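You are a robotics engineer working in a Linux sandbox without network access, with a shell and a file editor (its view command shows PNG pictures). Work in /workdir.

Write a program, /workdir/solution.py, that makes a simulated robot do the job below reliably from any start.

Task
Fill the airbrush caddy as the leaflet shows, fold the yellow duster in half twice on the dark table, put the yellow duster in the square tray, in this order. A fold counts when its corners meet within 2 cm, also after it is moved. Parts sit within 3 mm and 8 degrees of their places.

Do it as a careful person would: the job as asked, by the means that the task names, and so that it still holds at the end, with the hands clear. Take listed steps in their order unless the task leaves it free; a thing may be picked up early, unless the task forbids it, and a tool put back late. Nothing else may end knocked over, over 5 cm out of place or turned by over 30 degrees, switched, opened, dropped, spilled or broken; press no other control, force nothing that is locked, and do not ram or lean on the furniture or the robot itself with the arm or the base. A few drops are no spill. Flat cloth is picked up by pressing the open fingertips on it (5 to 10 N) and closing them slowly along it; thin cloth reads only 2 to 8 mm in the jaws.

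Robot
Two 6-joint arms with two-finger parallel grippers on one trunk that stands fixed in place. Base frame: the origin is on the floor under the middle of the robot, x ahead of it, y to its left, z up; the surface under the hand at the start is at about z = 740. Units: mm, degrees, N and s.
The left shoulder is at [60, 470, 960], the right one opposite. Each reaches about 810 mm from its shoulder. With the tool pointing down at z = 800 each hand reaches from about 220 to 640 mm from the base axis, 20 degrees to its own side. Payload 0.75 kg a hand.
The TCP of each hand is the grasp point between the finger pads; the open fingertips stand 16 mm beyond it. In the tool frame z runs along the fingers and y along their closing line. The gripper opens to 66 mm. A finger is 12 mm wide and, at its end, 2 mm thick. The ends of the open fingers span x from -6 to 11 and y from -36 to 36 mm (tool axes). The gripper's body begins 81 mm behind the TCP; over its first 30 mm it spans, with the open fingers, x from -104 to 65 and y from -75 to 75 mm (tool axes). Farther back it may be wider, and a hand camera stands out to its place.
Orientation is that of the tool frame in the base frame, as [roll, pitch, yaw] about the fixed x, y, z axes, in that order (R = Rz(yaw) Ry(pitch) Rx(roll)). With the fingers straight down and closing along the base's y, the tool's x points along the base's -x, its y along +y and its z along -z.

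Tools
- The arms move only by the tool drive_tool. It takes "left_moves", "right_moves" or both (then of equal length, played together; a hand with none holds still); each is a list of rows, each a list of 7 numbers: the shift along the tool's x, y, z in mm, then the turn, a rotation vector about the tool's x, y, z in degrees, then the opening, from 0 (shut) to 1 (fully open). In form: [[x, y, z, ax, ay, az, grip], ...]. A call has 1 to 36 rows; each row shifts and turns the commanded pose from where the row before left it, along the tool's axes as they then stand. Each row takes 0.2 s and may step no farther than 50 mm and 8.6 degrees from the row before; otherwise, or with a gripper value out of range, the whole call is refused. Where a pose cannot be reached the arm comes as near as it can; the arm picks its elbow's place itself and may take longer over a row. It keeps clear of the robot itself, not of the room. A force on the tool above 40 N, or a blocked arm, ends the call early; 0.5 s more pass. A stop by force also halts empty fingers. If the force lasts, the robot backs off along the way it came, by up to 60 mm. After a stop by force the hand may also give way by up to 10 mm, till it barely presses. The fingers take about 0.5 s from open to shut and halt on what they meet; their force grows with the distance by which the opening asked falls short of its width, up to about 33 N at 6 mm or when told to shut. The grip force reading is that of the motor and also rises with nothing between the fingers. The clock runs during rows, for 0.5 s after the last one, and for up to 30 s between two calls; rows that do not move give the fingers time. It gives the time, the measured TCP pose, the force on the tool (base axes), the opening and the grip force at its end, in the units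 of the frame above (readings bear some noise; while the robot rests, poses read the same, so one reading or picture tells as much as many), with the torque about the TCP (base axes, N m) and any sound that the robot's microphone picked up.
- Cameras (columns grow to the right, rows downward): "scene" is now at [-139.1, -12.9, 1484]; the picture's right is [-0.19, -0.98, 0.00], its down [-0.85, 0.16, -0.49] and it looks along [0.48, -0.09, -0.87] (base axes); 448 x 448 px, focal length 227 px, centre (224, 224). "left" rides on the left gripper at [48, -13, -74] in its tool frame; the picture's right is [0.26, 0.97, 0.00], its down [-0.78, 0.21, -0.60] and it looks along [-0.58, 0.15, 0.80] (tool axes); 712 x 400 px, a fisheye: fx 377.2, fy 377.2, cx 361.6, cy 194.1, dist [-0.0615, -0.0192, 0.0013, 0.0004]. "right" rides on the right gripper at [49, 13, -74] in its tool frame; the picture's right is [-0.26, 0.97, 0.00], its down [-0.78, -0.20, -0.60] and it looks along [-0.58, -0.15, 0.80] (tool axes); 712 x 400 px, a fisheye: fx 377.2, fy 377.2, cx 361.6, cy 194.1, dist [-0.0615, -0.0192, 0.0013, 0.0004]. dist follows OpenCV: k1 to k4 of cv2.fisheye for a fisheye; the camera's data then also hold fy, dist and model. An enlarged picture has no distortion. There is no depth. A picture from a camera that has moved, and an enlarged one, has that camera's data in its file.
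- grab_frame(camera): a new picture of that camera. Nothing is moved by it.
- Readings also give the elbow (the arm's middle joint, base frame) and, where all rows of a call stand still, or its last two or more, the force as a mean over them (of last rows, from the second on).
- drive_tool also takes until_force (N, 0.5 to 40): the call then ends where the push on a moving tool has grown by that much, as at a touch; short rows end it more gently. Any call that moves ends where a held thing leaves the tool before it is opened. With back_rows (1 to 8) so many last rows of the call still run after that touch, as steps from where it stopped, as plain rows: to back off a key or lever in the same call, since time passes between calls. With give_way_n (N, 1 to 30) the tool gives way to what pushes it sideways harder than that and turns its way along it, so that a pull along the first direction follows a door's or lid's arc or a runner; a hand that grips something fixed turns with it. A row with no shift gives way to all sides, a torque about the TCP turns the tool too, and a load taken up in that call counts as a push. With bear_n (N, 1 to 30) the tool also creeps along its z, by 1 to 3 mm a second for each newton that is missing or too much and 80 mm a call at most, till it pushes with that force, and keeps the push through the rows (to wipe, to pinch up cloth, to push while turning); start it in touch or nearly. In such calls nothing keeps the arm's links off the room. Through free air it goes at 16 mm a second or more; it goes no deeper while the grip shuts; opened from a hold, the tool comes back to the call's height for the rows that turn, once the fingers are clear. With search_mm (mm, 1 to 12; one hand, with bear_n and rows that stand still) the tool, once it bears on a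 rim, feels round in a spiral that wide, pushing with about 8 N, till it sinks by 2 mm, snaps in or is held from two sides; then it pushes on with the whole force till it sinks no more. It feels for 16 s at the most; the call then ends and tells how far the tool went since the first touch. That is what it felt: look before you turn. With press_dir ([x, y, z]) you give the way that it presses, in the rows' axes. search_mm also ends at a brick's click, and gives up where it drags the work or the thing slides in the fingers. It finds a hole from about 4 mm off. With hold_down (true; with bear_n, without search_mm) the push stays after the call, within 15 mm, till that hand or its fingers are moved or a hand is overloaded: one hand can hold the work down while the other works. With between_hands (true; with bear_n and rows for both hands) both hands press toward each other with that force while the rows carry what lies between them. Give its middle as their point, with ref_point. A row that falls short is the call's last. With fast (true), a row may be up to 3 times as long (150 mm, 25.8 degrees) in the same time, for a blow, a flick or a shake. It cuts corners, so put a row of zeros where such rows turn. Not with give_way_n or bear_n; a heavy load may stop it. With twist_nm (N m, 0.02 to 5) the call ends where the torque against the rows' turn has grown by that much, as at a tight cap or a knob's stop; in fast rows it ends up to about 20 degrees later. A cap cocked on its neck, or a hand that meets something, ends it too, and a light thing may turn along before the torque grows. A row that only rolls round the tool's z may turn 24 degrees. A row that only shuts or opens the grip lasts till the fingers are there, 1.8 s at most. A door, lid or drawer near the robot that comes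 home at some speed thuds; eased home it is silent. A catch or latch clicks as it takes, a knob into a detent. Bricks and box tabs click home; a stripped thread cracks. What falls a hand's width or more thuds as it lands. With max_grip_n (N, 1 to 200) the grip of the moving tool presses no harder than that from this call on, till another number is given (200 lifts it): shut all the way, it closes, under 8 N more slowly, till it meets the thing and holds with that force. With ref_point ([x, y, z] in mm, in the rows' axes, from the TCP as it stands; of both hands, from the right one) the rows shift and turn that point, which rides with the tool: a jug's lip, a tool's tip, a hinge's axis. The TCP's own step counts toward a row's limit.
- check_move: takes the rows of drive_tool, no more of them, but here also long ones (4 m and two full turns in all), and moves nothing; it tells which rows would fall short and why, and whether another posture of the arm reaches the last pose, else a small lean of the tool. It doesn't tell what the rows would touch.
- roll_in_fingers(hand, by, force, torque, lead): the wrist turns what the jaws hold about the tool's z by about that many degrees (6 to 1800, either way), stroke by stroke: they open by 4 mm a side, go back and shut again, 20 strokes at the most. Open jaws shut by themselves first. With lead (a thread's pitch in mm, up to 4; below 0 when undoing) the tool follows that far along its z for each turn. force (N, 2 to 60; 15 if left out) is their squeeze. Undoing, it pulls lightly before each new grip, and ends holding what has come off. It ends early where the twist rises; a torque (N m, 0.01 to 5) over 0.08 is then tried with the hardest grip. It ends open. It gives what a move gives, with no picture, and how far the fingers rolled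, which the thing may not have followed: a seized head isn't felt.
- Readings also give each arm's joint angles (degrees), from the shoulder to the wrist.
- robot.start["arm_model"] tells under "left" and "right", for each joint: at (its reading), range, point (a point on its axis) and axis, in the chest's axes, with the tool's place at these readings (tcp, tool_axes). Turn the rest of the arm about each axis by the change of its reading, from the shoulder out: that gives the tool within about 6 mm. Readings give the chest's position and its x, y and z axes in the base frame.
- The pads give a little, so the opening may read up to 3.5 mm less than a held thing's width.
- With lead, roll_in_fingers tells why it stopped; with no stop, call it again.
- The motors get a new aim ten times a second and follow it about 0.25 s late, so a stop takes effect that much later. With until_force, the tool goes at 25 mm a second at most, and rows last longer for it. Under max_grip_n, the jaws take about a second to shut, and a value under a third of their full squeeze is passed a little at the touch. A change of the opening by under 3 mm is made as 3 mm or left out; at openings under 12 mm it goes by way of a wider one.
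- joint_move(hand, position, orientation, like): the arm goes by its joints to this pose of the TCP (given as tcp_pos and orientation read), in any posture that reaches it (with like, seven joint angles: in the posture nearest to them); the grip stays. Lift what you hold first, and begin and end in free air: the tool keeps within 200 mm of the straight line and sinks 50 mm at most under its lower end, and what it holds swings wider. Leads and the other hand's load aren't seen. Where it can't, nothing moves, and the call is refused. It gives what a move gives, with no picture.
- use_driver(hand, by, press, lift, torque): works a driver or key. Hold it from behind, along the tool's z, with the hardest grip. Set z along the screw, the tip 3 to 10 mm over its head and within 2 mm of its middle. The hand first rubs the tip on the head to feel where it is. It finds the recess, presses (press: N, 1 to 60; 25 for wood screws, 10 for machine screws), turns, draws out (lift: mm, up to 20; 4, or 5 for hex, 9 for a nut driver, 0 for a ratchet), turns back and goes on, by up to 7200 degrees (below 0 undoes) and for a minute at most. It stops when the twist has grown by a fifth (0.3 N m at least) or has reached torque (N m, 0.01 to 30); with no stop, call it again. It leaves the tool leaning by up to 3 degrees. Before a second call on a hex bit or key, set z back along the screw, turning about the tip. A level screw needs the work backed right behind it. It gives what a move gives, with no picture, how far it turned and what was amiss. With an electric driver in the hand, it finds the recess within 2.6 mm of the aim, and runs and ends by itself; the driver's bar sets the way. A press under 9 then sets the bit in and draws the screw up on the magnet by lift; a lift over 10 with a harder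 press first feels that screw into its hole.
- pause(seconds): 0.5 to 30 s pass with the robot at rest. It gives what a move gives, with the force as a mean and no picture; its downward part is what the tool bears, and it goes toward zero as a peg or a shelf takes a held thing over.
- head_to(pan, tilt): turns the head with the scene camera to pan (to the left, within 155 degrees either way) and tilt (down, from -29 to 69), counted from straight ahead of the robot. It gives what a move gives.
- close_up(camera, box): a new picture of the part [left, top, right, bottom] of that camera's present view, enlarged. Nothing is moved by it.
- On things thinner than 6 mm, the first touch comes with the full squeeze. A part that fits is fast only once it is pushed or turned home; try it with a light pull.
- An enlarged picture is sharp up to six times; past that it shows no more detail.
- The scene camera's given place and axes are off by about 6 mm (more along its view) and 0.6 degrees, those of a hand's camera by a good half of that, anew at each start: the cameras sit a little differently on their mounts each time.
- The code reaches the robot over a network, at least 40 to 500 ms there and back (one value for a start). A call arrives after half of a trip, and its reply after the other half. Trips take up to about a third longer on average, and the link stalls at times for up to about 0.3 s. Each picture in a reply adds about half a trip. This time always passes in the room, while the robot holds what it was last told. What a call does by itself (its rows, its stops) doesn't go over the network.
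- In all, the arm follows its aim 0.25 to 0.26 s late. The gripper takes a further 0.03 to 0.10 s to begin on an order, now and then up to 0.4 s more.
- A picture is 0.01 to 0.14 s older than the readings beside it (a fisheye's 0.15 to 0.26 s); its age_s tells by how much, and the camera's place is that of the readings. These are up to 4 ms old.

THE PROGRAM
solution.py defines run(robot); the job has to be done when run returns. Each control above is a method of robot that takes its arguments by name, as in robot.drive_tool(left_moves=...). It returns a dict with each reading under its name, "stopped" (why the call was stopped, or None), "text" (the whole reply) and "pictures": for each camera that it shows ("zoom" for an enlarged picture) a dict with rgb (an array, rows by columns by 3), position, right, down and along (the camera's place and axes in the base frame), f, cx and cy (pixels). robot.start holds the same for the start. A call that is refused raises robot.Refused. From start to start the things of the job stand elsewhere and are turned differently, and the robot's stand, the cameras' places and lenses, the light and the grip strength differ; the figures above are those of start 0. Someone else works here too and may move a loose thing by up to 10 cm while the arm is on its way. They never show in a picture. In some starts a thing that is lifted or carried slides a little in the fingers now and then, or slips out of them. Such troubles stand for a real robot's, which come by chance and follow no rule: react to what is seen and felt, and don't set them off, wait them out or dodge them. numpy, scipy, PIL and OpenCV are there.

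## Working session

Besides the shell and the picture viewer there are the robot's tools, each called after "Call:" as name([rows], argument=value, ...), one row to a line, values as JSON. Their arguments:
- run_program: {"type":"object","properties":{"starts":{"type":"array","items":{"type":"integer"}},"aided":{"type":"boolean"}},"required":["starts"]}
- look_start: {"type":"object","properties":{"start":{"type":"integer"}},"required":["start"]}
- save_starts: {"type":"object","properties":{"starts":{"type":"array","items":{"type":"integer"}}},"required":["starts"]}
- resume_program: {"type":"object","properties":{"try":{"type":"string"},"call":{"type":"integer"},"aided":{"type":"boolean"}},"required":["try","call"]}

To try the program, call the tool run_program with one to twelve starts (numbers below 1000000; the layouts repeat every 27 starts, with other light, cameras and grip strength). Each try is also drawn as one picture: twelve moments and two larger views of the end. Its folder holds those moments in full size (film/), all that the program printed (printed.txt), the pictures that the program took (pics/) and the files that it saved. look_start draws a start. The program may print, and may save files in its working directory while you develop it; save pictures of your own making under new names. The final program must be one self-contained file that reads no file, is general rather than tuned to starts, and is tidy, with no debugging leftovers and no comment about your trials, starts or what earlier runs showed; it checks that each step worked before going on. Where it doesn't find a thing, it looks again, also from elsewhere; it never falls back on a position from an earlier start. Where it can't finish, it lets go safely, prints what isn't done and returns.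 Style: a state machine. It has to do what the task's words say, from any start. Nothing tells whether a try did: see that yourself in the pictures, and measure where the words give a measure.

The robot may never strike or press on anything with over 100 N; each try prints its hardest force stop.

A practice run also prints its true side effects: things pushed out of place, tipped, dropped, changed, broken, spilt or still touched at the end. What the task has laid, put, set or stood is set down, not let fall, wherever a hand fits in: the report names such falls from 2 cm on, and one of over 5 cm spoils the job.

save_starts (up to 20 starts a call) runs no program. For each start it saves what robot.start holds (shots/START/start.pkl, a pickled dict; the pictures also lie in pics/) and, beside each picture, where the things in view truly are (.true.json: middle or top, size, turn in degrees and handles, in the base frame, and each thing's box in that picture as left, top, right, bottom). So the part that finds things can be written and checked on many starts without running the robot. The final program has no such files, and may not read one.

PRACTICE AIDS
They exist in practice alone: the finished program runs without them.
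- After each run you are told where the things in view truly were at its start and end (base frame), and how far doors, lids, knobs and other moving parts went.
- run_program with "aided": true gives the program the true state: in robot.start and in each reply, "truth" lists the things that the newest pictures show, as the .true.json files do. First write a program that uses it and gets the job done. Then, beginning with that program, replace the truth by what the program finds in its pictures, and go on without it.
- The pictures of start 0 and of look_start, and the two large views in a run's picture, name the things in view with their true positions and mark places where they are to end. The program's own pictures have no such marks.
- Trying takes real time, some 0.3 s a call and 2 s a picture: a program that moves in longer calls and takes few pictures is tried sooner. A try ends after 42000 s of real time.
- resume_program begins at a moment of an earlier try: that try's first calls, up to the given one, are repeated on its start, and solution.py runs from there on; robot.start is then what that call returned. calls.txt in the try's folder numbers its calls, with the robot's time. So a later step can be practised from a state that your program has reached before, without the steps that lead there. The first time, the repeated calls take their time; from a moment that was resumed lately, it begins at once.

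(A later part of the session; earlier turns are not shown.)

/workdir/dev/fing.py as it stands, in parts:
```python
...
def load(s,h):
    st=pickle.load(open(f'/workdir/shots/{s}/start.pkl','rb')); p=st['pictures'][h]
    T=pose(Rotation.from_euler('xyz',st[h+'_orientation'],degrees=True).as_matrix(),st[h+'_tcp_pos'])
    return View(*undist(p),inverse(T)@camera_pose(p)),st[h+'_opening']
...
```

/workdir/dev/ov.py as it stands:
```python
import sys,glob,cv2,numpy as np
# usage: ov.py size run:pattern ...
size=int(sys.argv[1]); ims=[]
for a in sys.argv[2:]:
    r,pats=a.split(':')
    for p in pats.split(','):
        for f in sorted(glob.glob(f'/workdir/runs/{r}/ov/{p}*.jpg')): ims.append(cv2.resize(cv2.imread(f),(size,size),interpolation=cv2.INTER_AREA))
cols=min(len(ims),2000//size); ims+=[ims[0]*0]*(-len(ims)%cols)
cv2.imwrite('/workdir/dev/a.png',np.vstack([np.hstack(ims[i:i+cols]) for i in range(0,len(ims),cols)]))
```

```bash
cd /workdir; for s in 66 174 255 282 309 336; do echo == $s; awk '/STATE half/{p=1} /STATE quarter/{p=0} p' runs/017_start$s/notes.txt | grep -E "TRUTH|closed" | cut -c1-140; done; cd dev; python ov.py 330 017_start336:*_c_half,*_c_eased,*_c_risen,*_c_laid,*_c_quarter,*_c_stowed 017_start255:*_c_half,*_c_eased,*_c_risen,*_c_quarter,*_c_stowed 017_start309:*_c_half,*_c_risen,*_c_quarter 017_start120:*_c_half,*_c_risen,*_c_quarter,*_c_stowed 017_start174:*_c_quarter,*_c_stowed 017_start66:*_c_quarter,*_c_stowed 017_start282:*_c_quarter,*_c_stowed
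```

```text
== 66
[205 405s] closed [369.18  27.   741.73   1.    -3.4   13.     8.6   22.6 ] [374.1  -50.6  741.47  -0.3    0.    11.4    4.2   15.5 ]
[209 407s] TRUTH eased [[465, 68, 741], [247, 38, 741], [240, 17, 742], [464, 57, 741]] 0.45 769.0 pairs 11.05 22.16 all 230.71
[211 413s] TRUTH risen [[479, 85, 777], [460, 65, 759], [463, 45, 746], [480, 69, 770]] 0.09 891.0 pairs 17.49 24.04 all 53.08
[213 420s] TRUTH laid [[368, 64, 742], [369, 54, 743], [394, 29, 741], [371, 50, 743]] 0.27 765.0 pairs 14.35 35.41 all 43.61
[224 449s] TRUTH quarter [[371, 66, 742], [369, 57, 742], [395, 32, 741], [371, 53, 743]] 0.29 761.0 pairs 13.04 36.08 all 41.63
== 174
[188 402s] closed [403.48  35.46 742.27  -1.     3.    10.4    2.7   33.1 ] [408.53 -53.41 741.58  -0.5    1.6    9.6    3.5   29.7 ]
[192 404s] TRUTH eased [[506, 61, 742], [289, 52, 741], [279, 30, 741], [503, 50, 741]] 0.46 760.0 pairs 11.45 24.17 all 229.11
[194 410s] TRUTH risen [[538, 62, 772], [503, 76, 770], [507, 50, 749], [531, 50, 772]] 0.09 889.0 pairs 13.89 33.66 all 40.42
[197 422s] TRUTH laid [[418, 57, 748], [402, 74, 741], [430, 49, 741], [416, 45, 745]] 0.27 763.0 pairs 12.53 37.54 all 37.54
[208 441s] TRUTH quarter [[424, 54, 746], [410, 73, 741], [436, 47, 741], [421, 44, 745]] 0.3 764.0 pairs 10.49 36.77 all 36.77
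== 255
[202 396s] closed [391.9   19.21 741.77   2.3   -3.1   13.1    3.8    4.2 ] [396.04 -63.44 741.95  -1.6   -1.5   15.2    4.8    6.9 ]
[206 398s] TRUTH eased [[508, 49, 742], [275, 44, 741], [271, 31, 741], [505, 41, 741]] 0.46 764.0 pairs 8.6 13.6 all 237.68
[208 404s] TRUTH risen [[521, 67, 770], [488, 70, 771], [496, 58, 758], [509, 55, 767]] 0.09 891.0 pairs 17.23 19.42 all 33.15
[210 411s] TRUTH laid [[414, 45, 743], [386, 55, 741], [412, 33, 741], [412, 37, 742]] 0.25 767.0 pairs 8.31 34.06 all 34.06
[223 432s] TRUTH quarter [[413, 52, 744], [385, 60, 741], [412, 40, 741], [413, 42, 742]] 0.26 767.0 pairs 10.2 33.6 all 33.6
== 282
[235 530s] closed [388.24  10.62 742.23   1.1   -1.4    7.3    2.9   33.2 ] [390.22 -64.11 742.28  -2.1    0.6    8.8    3.1   33.4 ]
[239 532s] TRUTH eased [[481, 49, 743], [267, 34, 741], [259, 22, 742], [482, 41, 741]] 0.39 772.0 pairs 8.31 14.46 all 223.81
[241 539s] TRUTH risen [[512, 59, 793], [466, 52, 771], [488, 36, 757], [512, 53, 790]] 0.12 897.0 pairs 6.71 30.59 all 51.47
[243 547s] TRUTH laid [[381, 49, 744], [373, 48, 741], [405, 24, 741], [383, 42, 743]] 0.24 774.0 pairs 7.35 40.0 all 40.0
[254 568s] TRUTH quarter [[369, 55, 743], [357, 51, 741], [391, 29, 741], [369, 47, 742]] 0.26 772.0 pairs 8.06 40.5 all 40.5
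== 309
[203 418s] closed [372.62 -65.89 742.01   1.2    1.    13.2    3.2   25.6 ]
[205 420s] TRUTH seeded [[485, 51, 743], [231, 28, 741], [229, 13, 740], [479, 47, 741]] 0.47 774.0 pairs 7.48 15.17 all 258.82
[207 431s] closed [366.32  10.17 740.57   0.    -1.3   11.3    4.5    6.1 ]
[211 433s] TRUTH eased [[469, 63, 743], [250, 43, 741], [240, 23, 741], [466, 56, 741]] 0.44 777.0 pairs 7.87 22.36 all 232.48
[213 439s] TRUTH risen [[459, 82, 773], [437, 86, 790], [448, 69, 772], [459, 76, 771]] 0.09 902.0 pairs 6.32 27.09 all 30.74
[215 444s] TRUTH laid [[365, 64, 743], [342, 63, 741], [364, 44, 741], [365, 55, 742]] 0.25 762.0 pairs 9.06 29.07 all 29.07
[226 465s] TRUTH quarter [[369, 65, 743], [345, 64, 741], [368, 45, 741], [369, 56, 742]] 0.27 761.0 pairs 9.06 29.83 all 29.83
== 336
[201 465s] closed [408.91  33.3  742.39  -2.1    1.7    9.8    4.7   14.3 ] [408.12 -54.88 742.41   1.     1.2    8.7    7.5   16.2 ]
[205 467s] TRUTH eased [[507, 56, 742], [302, 49, 743], [302, 45, 741], [506, 47, 741]] 0.41 775.0 pairs 9.11 4.47 all 205.3
[207 474s] TRUTH risen [[526, 60, 761], [504, 46, 757], [507, 46, 755], [514, 51, 758]] 0.09 883.0 pairs 15.3 3.61 all 26.38
[209 482s] TRUTH laid [[419, 59, 741], [392, 46, 741], [413, 32, 741], [416, 49, 741]] 0.24 775.0 pairs 10.44 25.24 all 29.97
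[222 510s] TRUTH quarter [[416, 58, 741], [389, 45, 741], [410, 31, 741], [413, 48, 741]] 0.26 775.0 pairs 10.44 25.24 all 29.97
```

View /workdir/dev/a.png

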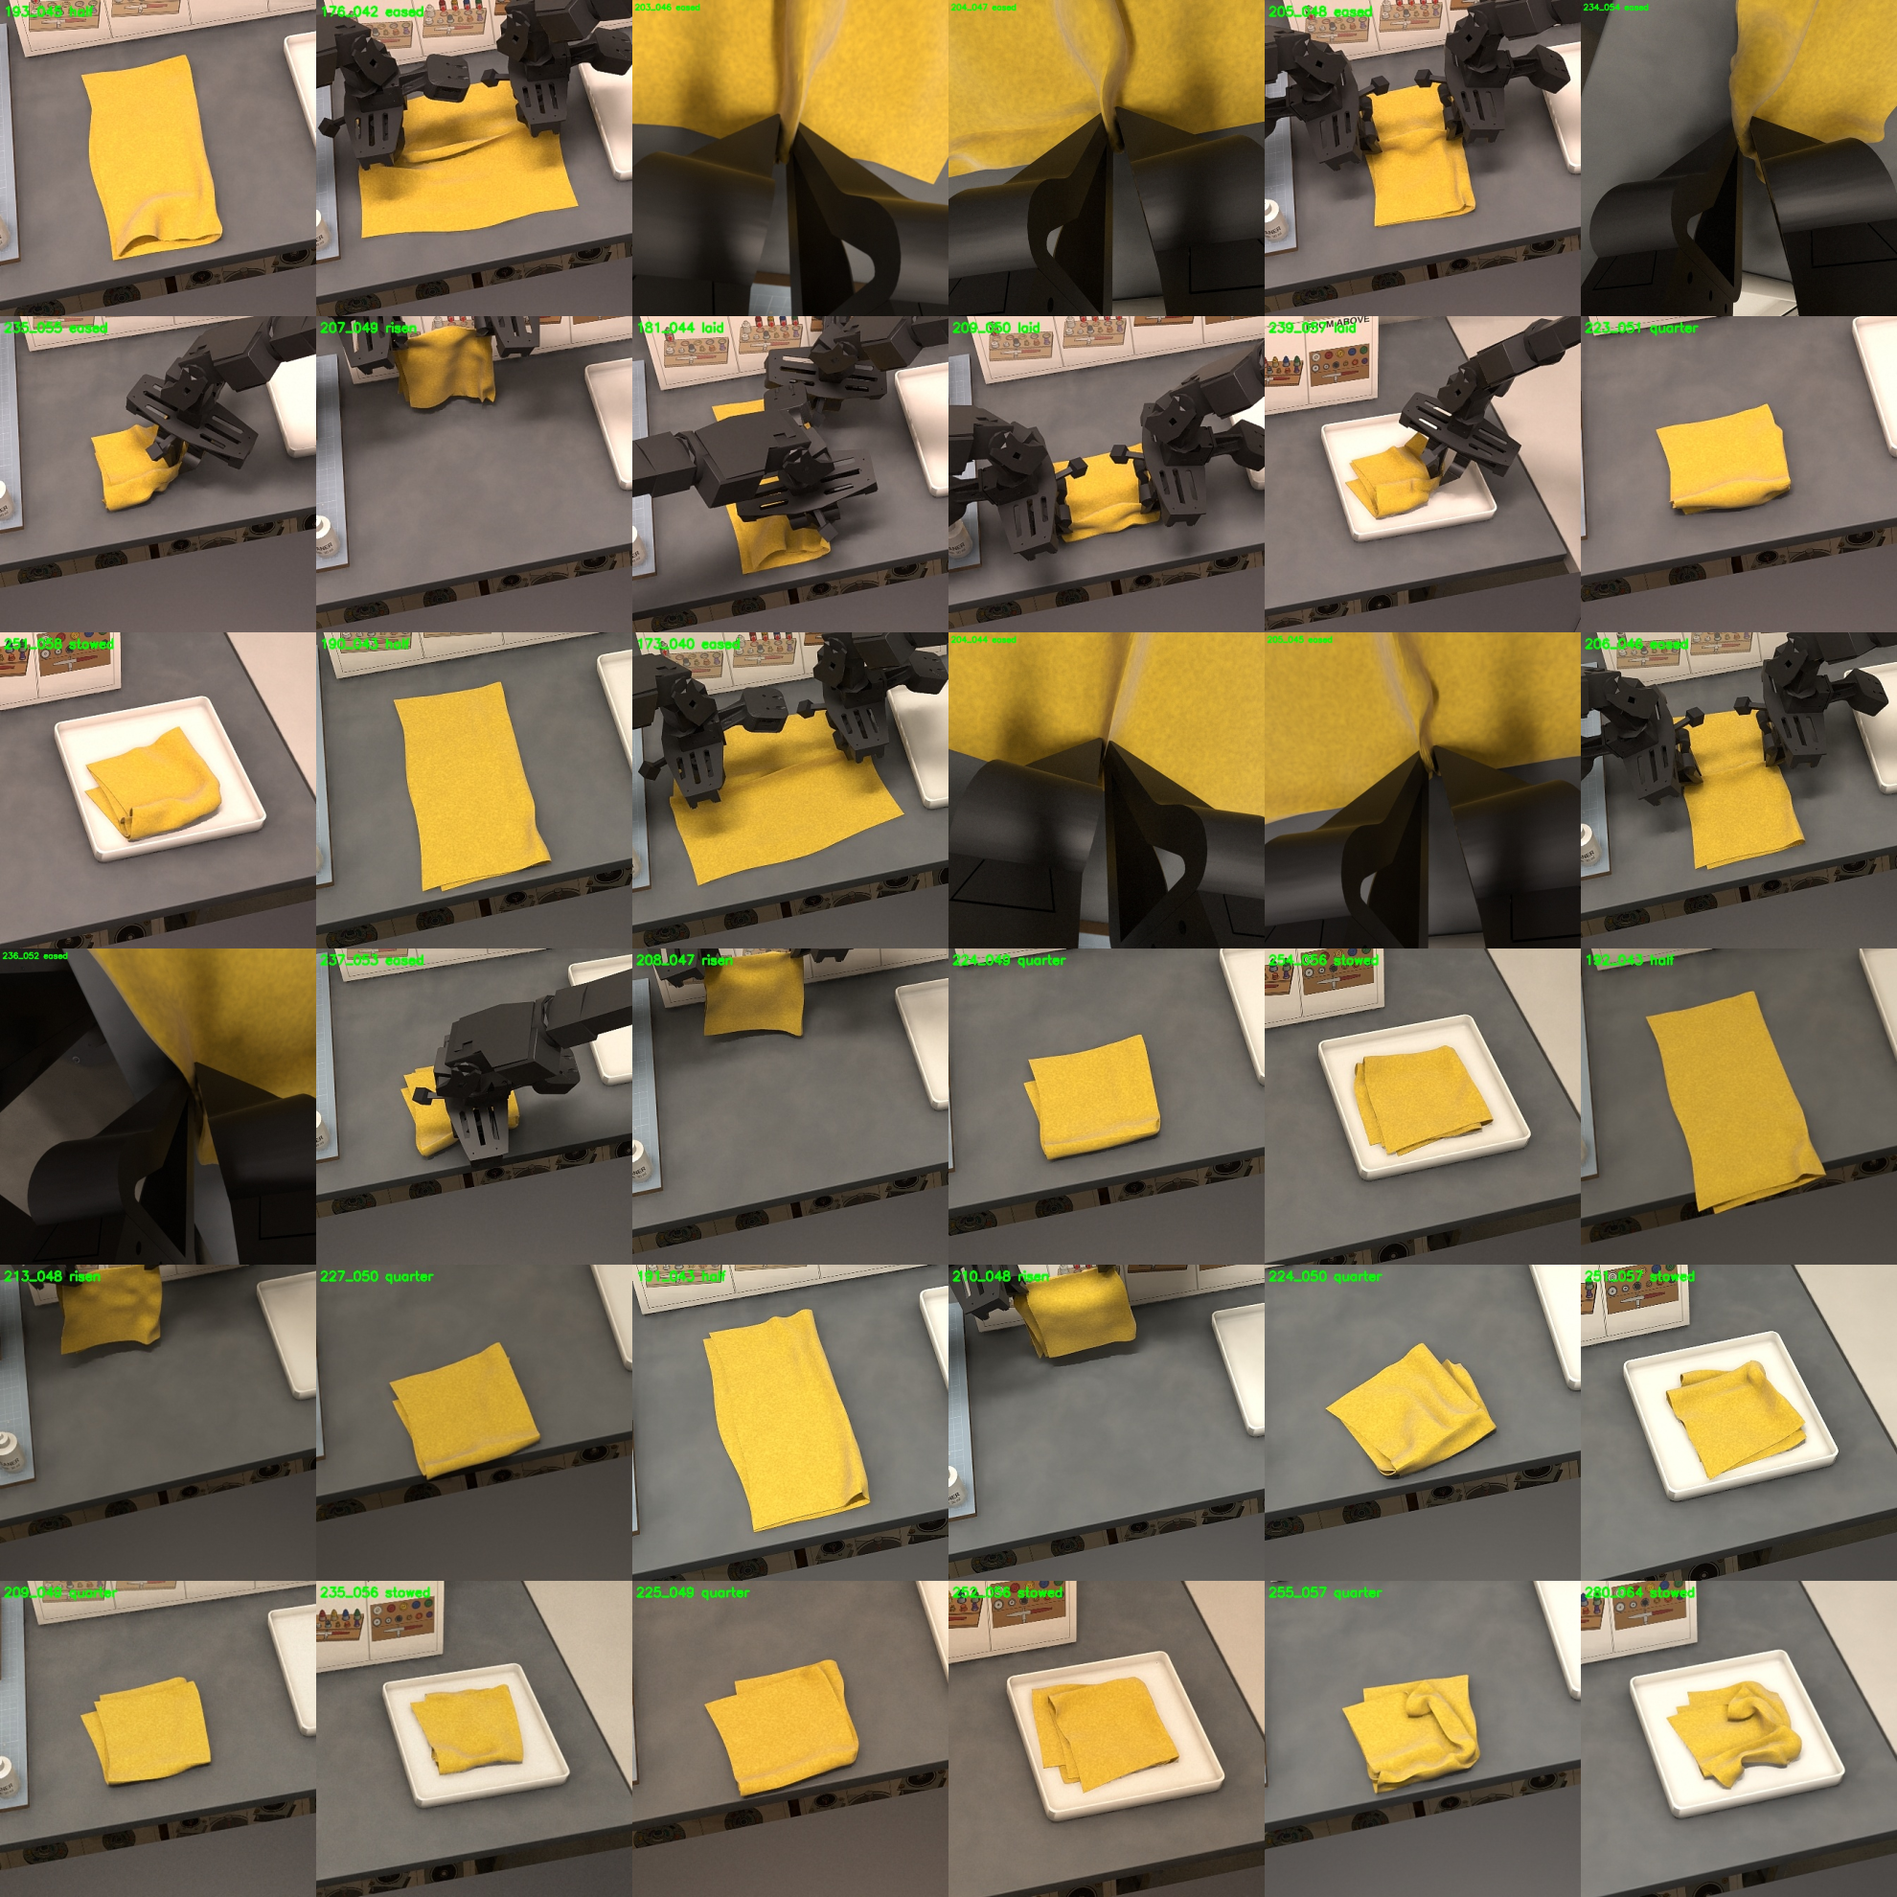

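```bash
cd /workdir; grep -c "held thing" runs/017_start*/notes.txt | tr '\n' ' '; echo; grep -h -B5 -A3 "passed its limit" runs/017_start147/notes.txt runs/017_start255/notes.txt runs/017_start39/notes.txt | cut -c1-200; grep -h -B3 "hands do not" runs/017_start93/notes.txt | cut -c1-200 | head -5;  grep -h "held thing" runs/017_start*/notes.txt | cut -c1-70 | head -20
```

```text
runs/017_start120/notes.txt:0 runs/017_start147/notes.txt:1 runs/017_start174/notes.txt:0 runs/017_start201/notes.txt:1 runs/017_start228/notes.txt:2 runs/017_start255/notes.txt:1 runs/017_start282/notes.txt:0 runs/017_start309/notes.txt:0 runs/017_start336/notes.txt:2 runs/017_start39/notes.txt:2 runs/017_start66/notes.txt:1 runs/017_start93/notes.txt:1 
[187 369s] through [ 4.  0. 16.  4.] [-12.68  26.25  -0.26   1.9 ] [-13.    11.3   -2.63   2.1 ]
[188 369s] TRUTH laid [[480, 82, 743], [226, 69, 726], [225, 46, 716], [471, 75, 741]] 0.48 759.0 pairs 11.58 25.1 all 258.94
[190 376s] TEXT time_s: 376.2 left_tcp_pos: [238.2, -53.6, 761.8] left_orientation: [179.6, 5.9, -174.1] left_wrist_force: [-1.6, 8.4, 2.3] left_wrist_torque: [-0.07, -0.07, -0.03] left_opening: 21.8 
[190 376s] through [ 4.  0. 16.  4.] [ -0.91  11.87 -60.    21.8 ] [ -1.41  10.97 -60.6   22.3 ]
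[191 377s] TEXT time_s: 377.0 left_tcp_pos: [238.2, -53.7, 761.8] left_orientation: [179.6, 5.9, -174.1] left_wrist_force: [-1.9, 8.8, 2.7] left_wrist_torque: [-0.04, -0.08, -0.02] left_opening: 21.8 
[194 385s] STOPPED stopped in row 3 (right hand): the force on the tool passed its limit at 57 N (the readings are from after the stop); the commanded pose is now the measured one
[194 385s] CRASH park(self.world, arm)
    ~~~~^^^^^^^^^^^^^^^^^
  File "solution.py", line 1732, in park
--
    ~~~~~~~~~~^^^^^^^^^^^^^^^^^^^^^^^^^^^^
  File "solution.py", line 1286, in follow
    return drive({self: route}, opening, free, **options)
  File "solution.py", line 1418, in drive
    raise Trouble(f'the move was stopped: {stopped}')
<run_path>.Trouble: the move was stopped: stopped in row 3 (right hand): the force on the tool passed its limit at 57 N (the readings are from after the stop); the commanded pose is now the measured o

--
[224 432s] STATE quarter
[224 432s] WALL quarter 17:49:01
[228 446s] approach right [301.51 -16.96 739.31] [301.06 -17.1  752.68] [[-4. 10.]] [ 65.58  40.98  86.41 -11.89  44.88 160.09]
[230 446s] TRUTH before [[413, 52, 744], [385, 60, 741], [412, 40, 741], [413, 42, 742]] 0.26 767.0 pairs 10.2 33.6 all 33.6
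[231 448s] press [301.53 -18.12 745.34  -1.4   -4.3   22.  ]
[232 450s] STOPPED stopped in row 8 (right hand): the force on the tool passed its limit at 40 N (the readings are from after the stop); the commanded pose is now the measured one
[233 452s] press [291.7  -15.22 742.48   1.6    0.7   16.8 ]
[234 453s] closed [291.7  -15.22 742.48   0.9    1.9   16.7    6.8    8.7 ]
[235 455s] through [-4. 10.] [-2.   -4.53 -5.96  2.8 ]
--
[220 426s] STATE quarter
[220 426s] WALL quarter 17:51:25
[223 436s] approach right [316.84 -59.92 739.33] [316.94 -59.5  751.98] [[-4. 10.]] [57.61 35.92 96.75  3.39 36.31 91.64]
[225 436s] TRUTH before [[417, 72, 741], [405, 57, 741], [454, -105, 741], [465, -20, 741]] 0.4 765.0 pairs 103.77 169.25 all 180.83
[226 438s] press [317.15 -59.53 743.84  -1.    -5.6   16.2 ]
[227 440s] STOPPED stopped in row 7 (right hand): the force on the tool passed its limit at 40 N (the readings are from after the stop); the commanded pose is now the measured one
[228 441s] press [317.41 -59.12 743.62   2.3    3.4   12.2 ]
[229 442s] closed [317.42 -59.21 743.52   1.8    3.1   11.6    6.9   15.4 ]
[230 444s] through [-4. 10.] [-2.63 -4.83 -5.63  4.3 ]
    self.pressed = self.stance(points * (1, 1, 0) + Z * (TABLE_Z + 2), tilt, False, opening)
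                   ~~~~~~~~~~~^^^^^^^^^^^^^^^^^^^^^^^^^^^^^^^^^^^^^^^^^^^^^^^^^^^^^^^^^^^^^^
  File "solution.py", line 1993, in stance
    raise Trouble('the hands do not reach the duster')
<run_path>.Trouble: the hands do not reach the duster
[179 343s] STOPPED stopped in row 9 (right hand): the held thing left 
[211 507s] STOPPED stopped in row 10 (left hand): the held thing left 
[132 265s] STOPPED stopped in row 10 (left hand): the held thing left 
[206 451s] STOPPED stopped in row 11 (right hand): the held thing left
[200 393s] STOPPED stopped in row 9 (right hand): the held thing left 
[199 462s] STOPPED stopped in row 15 (left hand): the held thing left 
[230 529s] STOPPED stopped in row 11 (right hand): the held thing left
[162 316s] STOPPED stopped in row 9 (right hand): the held thing left 
[196 388s] STOPPED stopped in row 7 (left hand): the held thing left t
[171 330s] STOPPED stopped in row 10 (right hand): the held thing left
[160 337s] STOPPED stopped in row 11 (left hand): the held thing left 
```

```bash
cd /workdir; sed -n 1,120p src/20_shapes.py | grep -n -A32 "class Fingers"; grep -n -A22 "^def hand_points" src/20_shapes.py; grep -n -A22 "^class Tray" src/20_shapes.py; grep -n "def \|^class " src/30_vision.py
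```

```text
273:def hand_points(side):
274-    """Points on the rail, the hand camera, the mount opposite it and the wrist."""
275-    rail = [(x, y, -81) for x in (-22, -7, 7, 22) for y in np.linspace(-76, 76, 11)]
276-    plate = [(x, y, -107) for x in (-36, 36) for y in np.linspace(-76, 76, 11)]
277-    camera = [(x, y - 15 * side, z) for x, z in ((42, -83), (48, -74), (57, -70), (63, -78), (68, -87))
278-              for y in (-10, 0, 10)]
279-    mount = [(x, y, z) for x, z in ((-37, -86), (-60, -112), (-74, -106), (-87, -100), (-100, -94), (-114, -118))
280-             for y in (-21, -7, 7, 21)]
281-    wrist = [(x, y, z) for x in (-30, 30) for y in (-30, 0, 30) for z in (-135, -170, -205)]
282-    return np.array(rail + plate + camera + mount + wrist, float)
283-
284-
285-class Thing:
286-    """A shape at a pose, with the covariance of that pose."""
287-
288-    def __init__(self, name, shape, T, doubt=spread(1.5, 2)):
289-        self.name, self.shape, self.T, self.doubt = name, shape, T, doubt
290-        self.plain = True       # whether it is beyond doubt which way up it is
291-
292-    def at(self, T):
293-        return Thing(self.name, self.shape, T, self.doubt)
294-
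295-    @property
206:class Tray:
207-    """The square tray, with its origin under its middle."""
208-    HALF, RIM, FLOOR = 100.0, 22.0, 4.0
209-    middle, reach = Z * 11, 142
210-
211-    def __init__(self):
212-        self.outside = Block((-self.HALF, -self.HALF, 0), (self.HALF, self.HALF, self.RIM))
213-        self.hollow = Block((4 - self.HALF, 4 - self.HALF, self.FLOOR), (self.HALF - 4, self.HALF - 4, 500))
214-
215-    def distance(self, points):
216-        return np.maximum(self.outside.distance(points), -self.hollow.distance(points))
217-
218-    def edges(self, eye, step):
219-        return self.outside.edges(eye, step)
220-
221-
222-CADDY, TRAY = Caddy(), Tray()
223-BOARD = Block((-170, -150, -10), (170, 150, 0))
224-BOARD_FROM_CADDY = pose(position=(-91, 0, 0))
225-
226-
227-class Fingers:
228-    """Both fingers at one opening, in the tool frame."""
5:def camera_pose(picture):
10:def tones(rgb):
38:def density(image, material):
43:class Colours(dict):
46:    def __init__(self, image):
51:    def yellowness(self):
55:    def __missing__(self, material):
66:def sample(image, uv):
72:class View:
77:    def __init__(self, rgb, f, centre, T, hand=None):
84:    def eye(self):
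87:    def project(self, points):
91:    def ray(self, uv):
95:    def on_plane(self, uv, height):
99:    def scale(self, point):
103:    def covers(self, uv, margin=3):
106:    def from_above(self, low, high, height, step):
112:    def visible(self, points, things):
129:    def outline(self, thing, others=(), step=None):
136:    def coloured(self, thing, others=(), step=3.5):
145:    def colour_match(self, thing, others=()):
160:    def edge_match(self, thing, others=()):
171:    def trace(self, T, points, tangents):
177:    def nearest_edges(self, uv, normals, reach):
193:class Patch:
196:    def __init__(self, view, uv, half, scale):
211:    def slide(self, maps, uv, reach):
221:    def edge_score(self, uv, normals, reach):
225:    def colour_score(self, uv, materials, reach):
228:    def shifts(self, score):
233:def peaks(score, apart, count):
239:def picture_jacobian(view, T, points):
248:def follow_shift(view, T, points, shift, doubt):
258:class Fit:
261:    def __init__(self, T, information, found, count):
265:def fit(thing, views, doubt, others=(), start=None, reaches=(5, 3.5, 2.5, 2, 1.5)):
293:def surprise(A, B, doubt):
299:def align(thing, view, doubt, reach, others, trials):
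321:def search(thing, view, doubt, others=()):
```

```bash
cd /workdir/dev; python - <<'E'
import pickle,numpy as np
def calls(r):
    f=open(f'/workdir/runs/{r}/calls.pkl','rb'); n=0
    while True:
        try: c=pickle.load(f)
        except EOFError: return
        n+=1; yield n,c
for n,(c,k,r) in calls('017_start147'):
    if n in (187,190,191,194): print(n,c,r['text'][:1500].replace('\n',' | ')[-900:] if n in(187,190) else '', r.get('left_tcp_pos'),r.get('right_tcp_pos'),r.get('left_joint angles'),'\n')
for n,(c,k,r) in calls('017_start255'):
    if n in (231,232): print(n,c,np.round(k['right_moves'],1)[:9],r['right_wrist_force'],r['right_tcp_pos'],r['right_opening'],r['right_grasp_force'])
E
sed -n 227,262p ../src/20_shapes.py; sed -n 72,128p ../src/30_vision.py
```

```text
187 drive_tool time_s: 368.7 | left_tcp_pos: [257.3, -48.0, 763.3] | left_orientation: [-179.9, 7.0, -172.8] | left_wrist_force: [1.3, 9.8, 2.8] | left_wrist_torque: [-0.03, -0.16, -0.08] | left_opening: 1.9 | left_grasp_force: 28.2 | left_joint angles: [71.6, 53.8, 0.0, 61.4, -7.6, 63.6, 82.0] | left_elbow: [148.0, 206.9, 1089.0] | right_tcp_pos: [461.2, -37.6, 761.3] | right_orientation: [176.4, 16.6, -172.9] | right_wrist_force: [2.8, 9.8, -0.5] | right_wrist_torque: [0.02, 0.2, -0.15] | right_opening: 2.1 | right_grasp_force: 25.6 | right_joint angles: [50.0, 52.7, 0.0, 65.6, -11.6, 47.6, 49.1] | right_elbow: [236.0, -259.1, 1093.9] | left joints allow a turn about the tool's z of: [0.0, -30.0] | right joints allow a turn about the tool's z of: [120.0, -220.0] | chest position: [0.1, 0.0, 960.0] | chest axes: [[1.0, 0.0, 0.0001], [0.0, 1.0, 0.0], [-0.0001, 0.0, 1.0]] | head pan, tilt: [-12.8, 53.0] [257.3, -48.0, 763.3] [461.2, -37.6, 761.3] [71.6, 53.8, 0.0, 61.4, -7.6, 63.6, 82.0] 

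190 drive_tool rist_torque: [-0.07, -0.07, -0.03] | left_opening: 21.8 | left_grasp_force: 0.1 | left_joint angles: [73.3, 54.2, 0.0, 60.7, -6.4, 64.4, 82.0] | left_elbow: [140.1, 204.2, 1087.0] | left hand out of reach, approached as far as the arm can: row 1 (row 1: the arm would meet the robot's body; short by 40.0 mm and 3.0 degrees) | right_tcp_pos: [474.6, -51.4, 760.7] | right_orientation: [176.6, 17.0, -173.9] | right_wrist_force: [6.9, 8.4, -1.9] | right_wrist_torque: [0.0, 0.07, -0.12] | right_opening: 22.3 | right_grasp_force: 0.5 | right_joint angles: [48.2, 52.4, 0.0, 66.3, -12.0, 46.8, 48.7] | right_elbow: [243.0, -266.0, 1096.1] | left joints allow a turn about the tool's z of: [0.0, -30.0] | right joints allow a turn about the tool's z of: [120.0, -220.0] | chest position: [0.1, 0.0, 960.0] | chest axes: [[1.0, 0.0, 0.0], [0.0, 1.0, 0.0], [0.0, 0.0, 1.0]] | head pan, tilt: [-12.8, 53.0] [238.2, -53.6, 761.8] [474.6, -51.4, 760.7] [73.3, 54.2, 0.0, 60.7, -6.4, 64.4, 82.0] 

191 drive_tool  [238.2, -53.7, 761.8] [474.6, -51.6, 760.8] [73.3, 54.2, 0.0, 60.7, -6.4, 64.4, 82.0] 

194 drive_tool  [322.9, 542.2, 1087.2] [477.8, -47.7, 760.4] [-15.4, -13.6, 0.0, 99.6, 0.0, 98.0, -16.7] 

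231 drive_tool [[-3.7 -2.1  9.2  0.1 -0.9 -0.2  0.8]
 [-0.4 -1.4  6.3  0.   0.  -0.   0.8]
 [-0.3 -0.8  3.5  0.  -0.  -0.   0.8]
 [-9.5 -8.6 12.3  1.4 -1.9  0.2  0.8]
 [ 0.   0.   0.   0.   0.   0.   0.8]] [-1.4, -4.3, 22.0] [297.1, -19.7, 762.3] 49.0 0.1
232 drive_tool [[-2.6  7.5  1.5 -0.1  0.1 -0.2  0.7]
 [ 4.4  4.8 -2.9 -0.3  0.5  0.1  0.7]
 [-0.1  1.6  0.3  0.  -0.   0.   0.6]
 [-0.1  1.6  0.3  0.  -0.   0.   0.6]
 [-0.1  1.6  0.3  0.  -0.   0.   0.5]
 [-0.1  1.6  0.3  0.  -0.   0.   0.5]
 [-0.1  1.6  0.3  0.  -0.   0.   0.4]
 [-0.1  1.6  0.3  0.  -0.   0.   0.4]
 [-0.1  1.6  0.3  0.  -0.   0.   0.3]] [1.9, 4.1, 1.3] [287.9, -17.1, 759.6] 23.6 0.1
class Fingers:
    """Both fingers at one opening, in the tool frame."""
    TIP = 16.0
    DEPTHS = np.array([0, 58, 64, 76, 85, 97.0])
    BACK = np.array([-1, -21.5, -27, -31, -22, -22.0])
    FRONT = np.array([8.5, 20.7, 29, 32, 22, 22.0])
    middle, reach = -Z * 33, 85

    def __init__(self, opening):
        self.half = opening / 2 + 0.5

    def section(self, depth):
        """Spans in x and in |y| at a depth behind the fingertips."""
        return (np.interp(depth, self.DEPTHS, self.BACK), np.interp(depth, self.DEPTHS, self.FRONT),
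                self.half + 0.09 * depth, self.half + np.minimum(2.9 + 0.41 * depth, 27))

    def distance(self, points):
        x, y, depth = points[..., 0], abs(points[..., 1]), self.TIP - points[..., 2]
        back, front, inner, outer = self.section(np.clip(depth, 0, None))
        return np.max([back - x, x - front, inner - y, y - outer, -depth], 0)

    def points(self):
        out = []
        for depth in (0, 5, 10, 16, 23, 30, 38, 46, 55, 64, 76, 88):
            back, front, inner, outer = self.section(depth)
            for x in np.linspace(back, front, 2 + depth // 20):
                out += [(x, side * y, self.TIP - depth) for side in (1, -1) for y in (inner, outer)]
        return np.array(out)


class Fingertips:
    """The outline of the fingers' ends as the hand camera sees it."""
    middle, reach = Z * Fingers.TIP, 0

    def __init__(self, opening):
        self.fingers = Fingers(opening)
class View:
    """An undistorted picture with the pose of its camera."""
    DIRECTIONS = 8
    EDGE_WEIGHTS = np.float32([1, 1.3, 1.3])

    def __init__(self, rgb, f, centre, T, hand=None):
        self.rgb, self.f, self.centre, self.T, self.hand = rgb, f, np.array(centre, float), T, hand
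        self.size = np.array(rgb.shape[1::-1])
        self.sharp = tones(cv2.GaussianBlur(rgb.astype(np.float32), (0, 0), 0.8)) * self.EDGE_WEIGHTS
        self.balance = np.zeros(3, np.float32)

    @property
    def eye(self):
        return self.T[:3, 3]

    def project(self, points):
        local = carry(inverse(self.T), points)
        return local[..., :2] / np.maximum(local[..., 2:], 1) * self.f + self.centre

    def ray(self, uv):
        flat = (np.asarray(uv) - self.centre) / self.f
        return np.concatenate([flat, np.ones(flat.shape[:-1] + (1,))], -1) @ self.T[:3, :3].T

    def on_plane(self, uv, height):
        ray = self.ray(uv)
        return self.eye + ray * (height - self.eye[2]) / np.minimum(ray[..., 2:], -1e-6)

    def scale(self, point):
        """Pixels per mm at a point."""
        return self.f / max((point - self.eye) @ self.T[:3, 2], 20)

    def covers(self, uv, margin=3):
        return ((uv > margin) & (uv < self.size - margin)).all(-1)

    def from_above(self, low, high, height, step):
        """The picture laid flat: rows run along x, columns along y."""
        x, y = np.meshgrid(np.arange(low[0], high[0], step), np.arange(low[1], high[1], step), indexing='ij')
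        uv = self.project(np.dstack([x, y, np.full(x.shape, height)]))
        return sample(self.rgb, uv), self.covers(uv)

    def visible(self, points, things):
        """Which points are in the picture and not behind one of the things."""
        clear = self.covers(self.project(points))
        ray, far = unit(self.eye - points), norm(self.eye - points)
        for thing in list(things) + ([self.hand] if self.hand else []):
            slack = 0.5 if thing is self.hand else -0.12
            nearest = ((thing.middle - points) * ray).sum(1)
            miss = norm(points + ray * nearest[:, None] - thing.middle)
            half = np.sqrt(np.maximum(thing.shape.reach ** 2 - miss ** 2, 0))
            first, last = np.maximum(nearest - half, 0.7), np.minimum(nearest + half, far - 8)
            check = np.flatnonzero(clear & (last > first) & (half > 0))
            if len(check):
                steps = first[check, None] + (last - first)[check, None] * np.linspace(0, 1, 40) ** 1.5
                way = points[check, None] + steps[..., None] * ray[check, None]
                clear[check] = thing.distance(way).min(1) > slack
        return clear
```

```bash
cd /workdir; ls; wc -l src/*.py dev/*.py dev/drv/*.py; cat src/70_cloth.py
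```

```text
dev
pics
runs
shots
solution.py
src
start0
   114 src/10_geometry.py
   300 src/20_shapes.py
   340 src/30_vision.py
   317 src/35_scene.py
   351 src/40_arm.py
   288 src/50_plan.py
   224 src/60_parts.py
   146 src/70_cloth.py
   156 src/80_job.py
    10 dev/an1.py
    13 dev/an2.py
    54 dev/an3.py
    22 dev/an4.py
    21 dev/an5.py
    63 dev/ba.py
    66 dev/base.py
     7 dev/build.py
     9 dev/cs.py
    22 dev/data.py
    25 dev/dry_cloth.py
    19 dev/e1.py
    12 dev/e2.py
    30 dev/e3.py
    17 dev/e4.py
    42 dev/fake.py
    21 dev/fing.py
    44 dev/fing2.py
    27 dev/fing3.py
     9 dev/g1.py
    28 dev/g2.py
     5 dev/g3.py
    76 dev/hooks.py
    22 dev/jl.py
    17 dev/jl2.py
     5 dev/jl3.py
    24 dev/k1.py
    18 dev/k2.py
    31 dev/kin.py
    20 dev/lib.py
     6 dev/mont.py
    17 dev/mos.py
   175 dev/old_cloth_corner_over.py
    10 dev/onduster.py
     9 dev/ov.py
    14 dev/prof.py
    47 dev/prof2.py
    47 dev/prof3.py
    12 dev/pt.py
    10 dev/sum.py
    10 dev/t1.py
    11 dev/t2.py
    14 dev/t3.py
    14 dev/t4.py
    30 dev/t5.py
    23 dev/t6.py
    38 dev/drv/aided1.py
    25 dev/drv/c1.py
     8 dev/drv/c2.py
     8 dev/drv/c3.py
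    96 dev/drv/c4.py
    96 dev/drv/c5.py
     1 dev/drv/none.py
    20 dev/drv/steps.py
    38 dev/drv/util.py
  3794 total


# ------------------------------------------------------ handling the duster

TIP = np.array([3.5, 0, Fingers.TIP])       # the middle of the fingertips
P = dict(force=2, rows=10, stroke=12)  # dev


def tips_at(rotation, point):
    """Tool poses that have the fingertips at a point, for a rotation or a stack of them."""
    T = np.tile(np.eye(4), rotation.shape[:-2] + (1, 1))
    T[..., :3, :3], T[..., :3, 3] = rotation, point - rotation @ TIP
    return T


def tips(arm):
    return carry(arm.T, TIP)


class Pinch:
    """One or two hands that hold the duster. Their fingers close along `ahead`; `sides` tells for each
    whether its camera is to the left (1) or to the right (-1) of that. Points are rows, one for each hand."""
    LEANS = np.arange(-44, 45, 4.0)

    def __init__(self, world, sides, ahead):
        self.world, self.arms, self.sides, self.ahead = world, list(sides), sides, ahead
        self.attitudes = None

    @property
    def across(self):
        return np.cross(Z, self.ahead)

    @property
    def points(self):
        return np.array([tips(arm) for arm in self.arms])

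    def stance(self, points, tilt=0, free=True, opening=10):
        """Tool poses with the fingertips at the points: in reach, clear of each other and near to the last ones.
        They may lean sideways, and if they are free also differ from the wished tilt, which puts the wrist ahead."""
        attitudes = np.array(list(itertools.product(self.LEANS, self.LEANS if free else [tilt])))
        ranked = []
        for index, (arm, point) in enumerate(zip(self.arms, points)):
            upright = turn(Z * bearing(self.ahead))
            poses = tips_at(upright @ hinge(Y, attitudes[:, 1]) @ hinge(X, attitudes[:, 0]) @ pointing(-90 * self.sides[arm]), point)
            cost = (((attitudes - (0, tilt)) / 20) ** 2).sum(1) + posture_cost(arm, poses)
            if self.attitudes is not None:
                cost += (((attitudes - self.attitudes[index]) / 20) ** 2).sum(1)
            order, cloud = np.argsort(cost)[:min(150, np.isfinite(cost).sum())], hand_cloud(arm, opening)
            if len(order):
                gap = self.world.clearance(shifted(poses[order], Z * 6), cloud, off_walls=5)
                cost[order] += np.maximum(8 - gap, 0) ** 2 / 8
                order = order[gap > 2.5]
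            ranked.append([(cost[k], attitudes[k], poses[k], carry(poses[k], cloud)) for k in order])
        for choice in sorted(itertools.product(*ranked), key=lambda choice: sum(option[0] for option in choice))[:3000]:
            _, attitudes, poses, clouds = zip(*choice)
            if len(clouds) == 1 or cKDTree(clouds[0]).query(clouds[1], distance_upper_bound=22)[0].min() > 22:
                self.attitudes = attitudes
                return np.array(poses)
        raise Trouble('the hands do not reach the duster')

    def approach(self, points, opening, tilt=0, near=False):
        """Bring the open fingers over points of the table; with a tilt, the finger ahead is the lower one."""
        self.opening = opening
        self.pressed = self.stance(points * (1, 1, 0) + Z * (TABLE_Z + 2), tilt, False, opening)
        for arm, T in zip(self.arms, self.pressed):
            T[2, 3] += 4.7 * abs(T[2, 0]) - 3
            over = shifted(T, Z * (9 + opening / 2 * abs(T[2, 1])))
            if near:
                arm.move(shifted(over, Z * 14), opening, 0.3)
            else:
                travel(self.world, arm, shifted(over, Z * 25), opening)
            arm.move(shifted(over, Z), pace=0.3)
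            arm.settle(over, TIP, 1.0, 2)
            T[:3, :3] = arm.T[:3, :3]
            note('approach', arm.name, carry(T, TIP), tips(arm), np.array(self.attitudes), arm.q)  # dev

    def pressing(self, arm, poses):
        return arm.route(poses) + arm.spring(-Z * P['force'], poses[-1])

    def press(self):
        """Bring the fingertips straight down on the cloth."""
        self.down = {arm: shifted(arm.T, Z * (carry(T, TIP)[2] - tips(arm)[2])) for arm, T in zip(self.arms, self.pressed)}
        drive({arm: np.vstack([arm.route(straight(arm.T, T, count=3)), self.pressing(arm, T[None])]) for arm, T in self.down.items()},
              free=False, max_grip_n=200)
        note('press', *[np.r_[tips(arm), arm.read('wrist_force')] for arm in self.arms])  # dev

    def close(self, plough=0, mode='steps'):
        """Press the fingertips down and close them slowly. To plough, the finger ahead goes the whole way."""
        self.press()
        widths = np.r_[np.linspace(self.opening, 0, int(self.opening / 3.3) + 1)[1:], 0, 0]
        if mode in ('fast', 'limited'):
            widths = np.zeros(1)
        slide = np.outer((np.maximum(widths, 4) - self.opening) / 2 * plough, self.ahead)
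        routes = {arm: self.pressing(arm, shifted(np.tile(T, (len(widths), 1, 1)), slide)) if plough else [arm.q] * len(widths)
                  for arm, T in self.down.items()}
        if drive(routes, widths, False, True, tremble=0.3 * (mode == 'moving'), **({'max_grip_n': 7} if mode == 'limited' else {})):
            self.press()
            drive({arm: [arm.q] for arm in self.arms}, 0, False, True)
        if mode == 'limited':
            drive({arm: [arm.q] for arm in self.arms}, 0, False, True, max_grip_n=200)
        note('closed', *[np.r_[tips(arm), arm.read('wrist_force'), arm.opening, arm.read('grasp_force')] for arm in self.arms])  # dev

    def undo(self, extra=4):
        """Spread the cloth again: the fingertips open while they press."""
        self.press()
        widths = np.linspace(12, self.opening + extra, 5)
        drive({arm: [arm.q] * len(widths) for arm in self.arms}, widths, False, True)
        self.through([shifted(np.array([arm.T for arm in self.arms]), Z * 22)], 0.3)

    def lift(self, height, pace=0.15):
        self.through([shifted(np.array([arm.T for arm in self.arms]), Z * height)], pace, 0)
        if min(arm.opening for arm in self.arms) < 0.6:
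            raise Trouble('the pinch is empty')

    def through(self, stances, pace=0.4, opening=None):
        """Take the hands through stances, without a halt between them."""
        tip = pose(position=TIP)
        ways = np.array([[arm.T for arm in self.arms], *stances]).swapaxes(0, 1) @ tip
        twists = np.array([list(map(twist_between, way, way[1:])) for way in ways])
        marks = np.r_[0, np.cumsum(np.maximum(norm(twists[..., :3]) / 45, norm(twists[..., 3:]) / 8).max(0) + 0.01)]
        shares = np.interp(eased(int(2 + 1.5 * marks[-1] / pace)) * marks[-1], marks, np.arange(len(marks)))
        legs = np.minimum(shares.astype(int), len(stances) - 1)
        drive({arm: arm.route(np.array([twisted(way[leg], twist[leg] * (share - leg)) for leg, share in zip(legs, shares)]) @ inverse(tip))
               for arm, way, twist in zip(self.arms, ways, twists)}, opening, False)
        note('through', np.array(self.attitudes).ravel(), *[np.r_[tips(arm) - way[-1, :3, 3], arm.opening] for arm, way in zip(self.arms, ways)])  # dev

    def way_to(self, start, end, turned=0, tilt=0):
        """Stances from one set of points to another, whose line and the fingers turn by an angle on the way."""
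        count = int(max(norm(end - start).max() / 45, abs(turned) / 12)) + 1
        stances, spokes = [], start - start.mean(0)
        rest = end - start.mean(0) - spokes @ turn(Z * turned).T
        for share in np.arange(1, count + 1) / count:
            self.ahead = turn(Z * turned / count) @ self.ahead
            stances.append(self.stance(start.mean(0) + spokes @ turn(Z * turned * share).T + rest * share, tilt))
        return stances

    def go(self, *waypoints, turned=0, tilt=0, pace=0.4):
        """Take the fingertips through sets of points; on the last leg they turn by an angle."""
        stops = [self.points, *waypoints]
        self.through([stance for start, end in zip(stops, waypoints)
                      for stance in self.way_to(start, end, turned * (end is waypoints[-1]), tilt)], pace)

    def let_go(self, stroke):
        drive({arm: [arm.q] * 2 for arm in self.arms}, np.array([12, 22]), False)
        now = np.array([arm.T for arm in self.arms])
        self.through([shifted(now, self.ahead * stroke + Z * up) for up in (16, 60)], 0.3)
```

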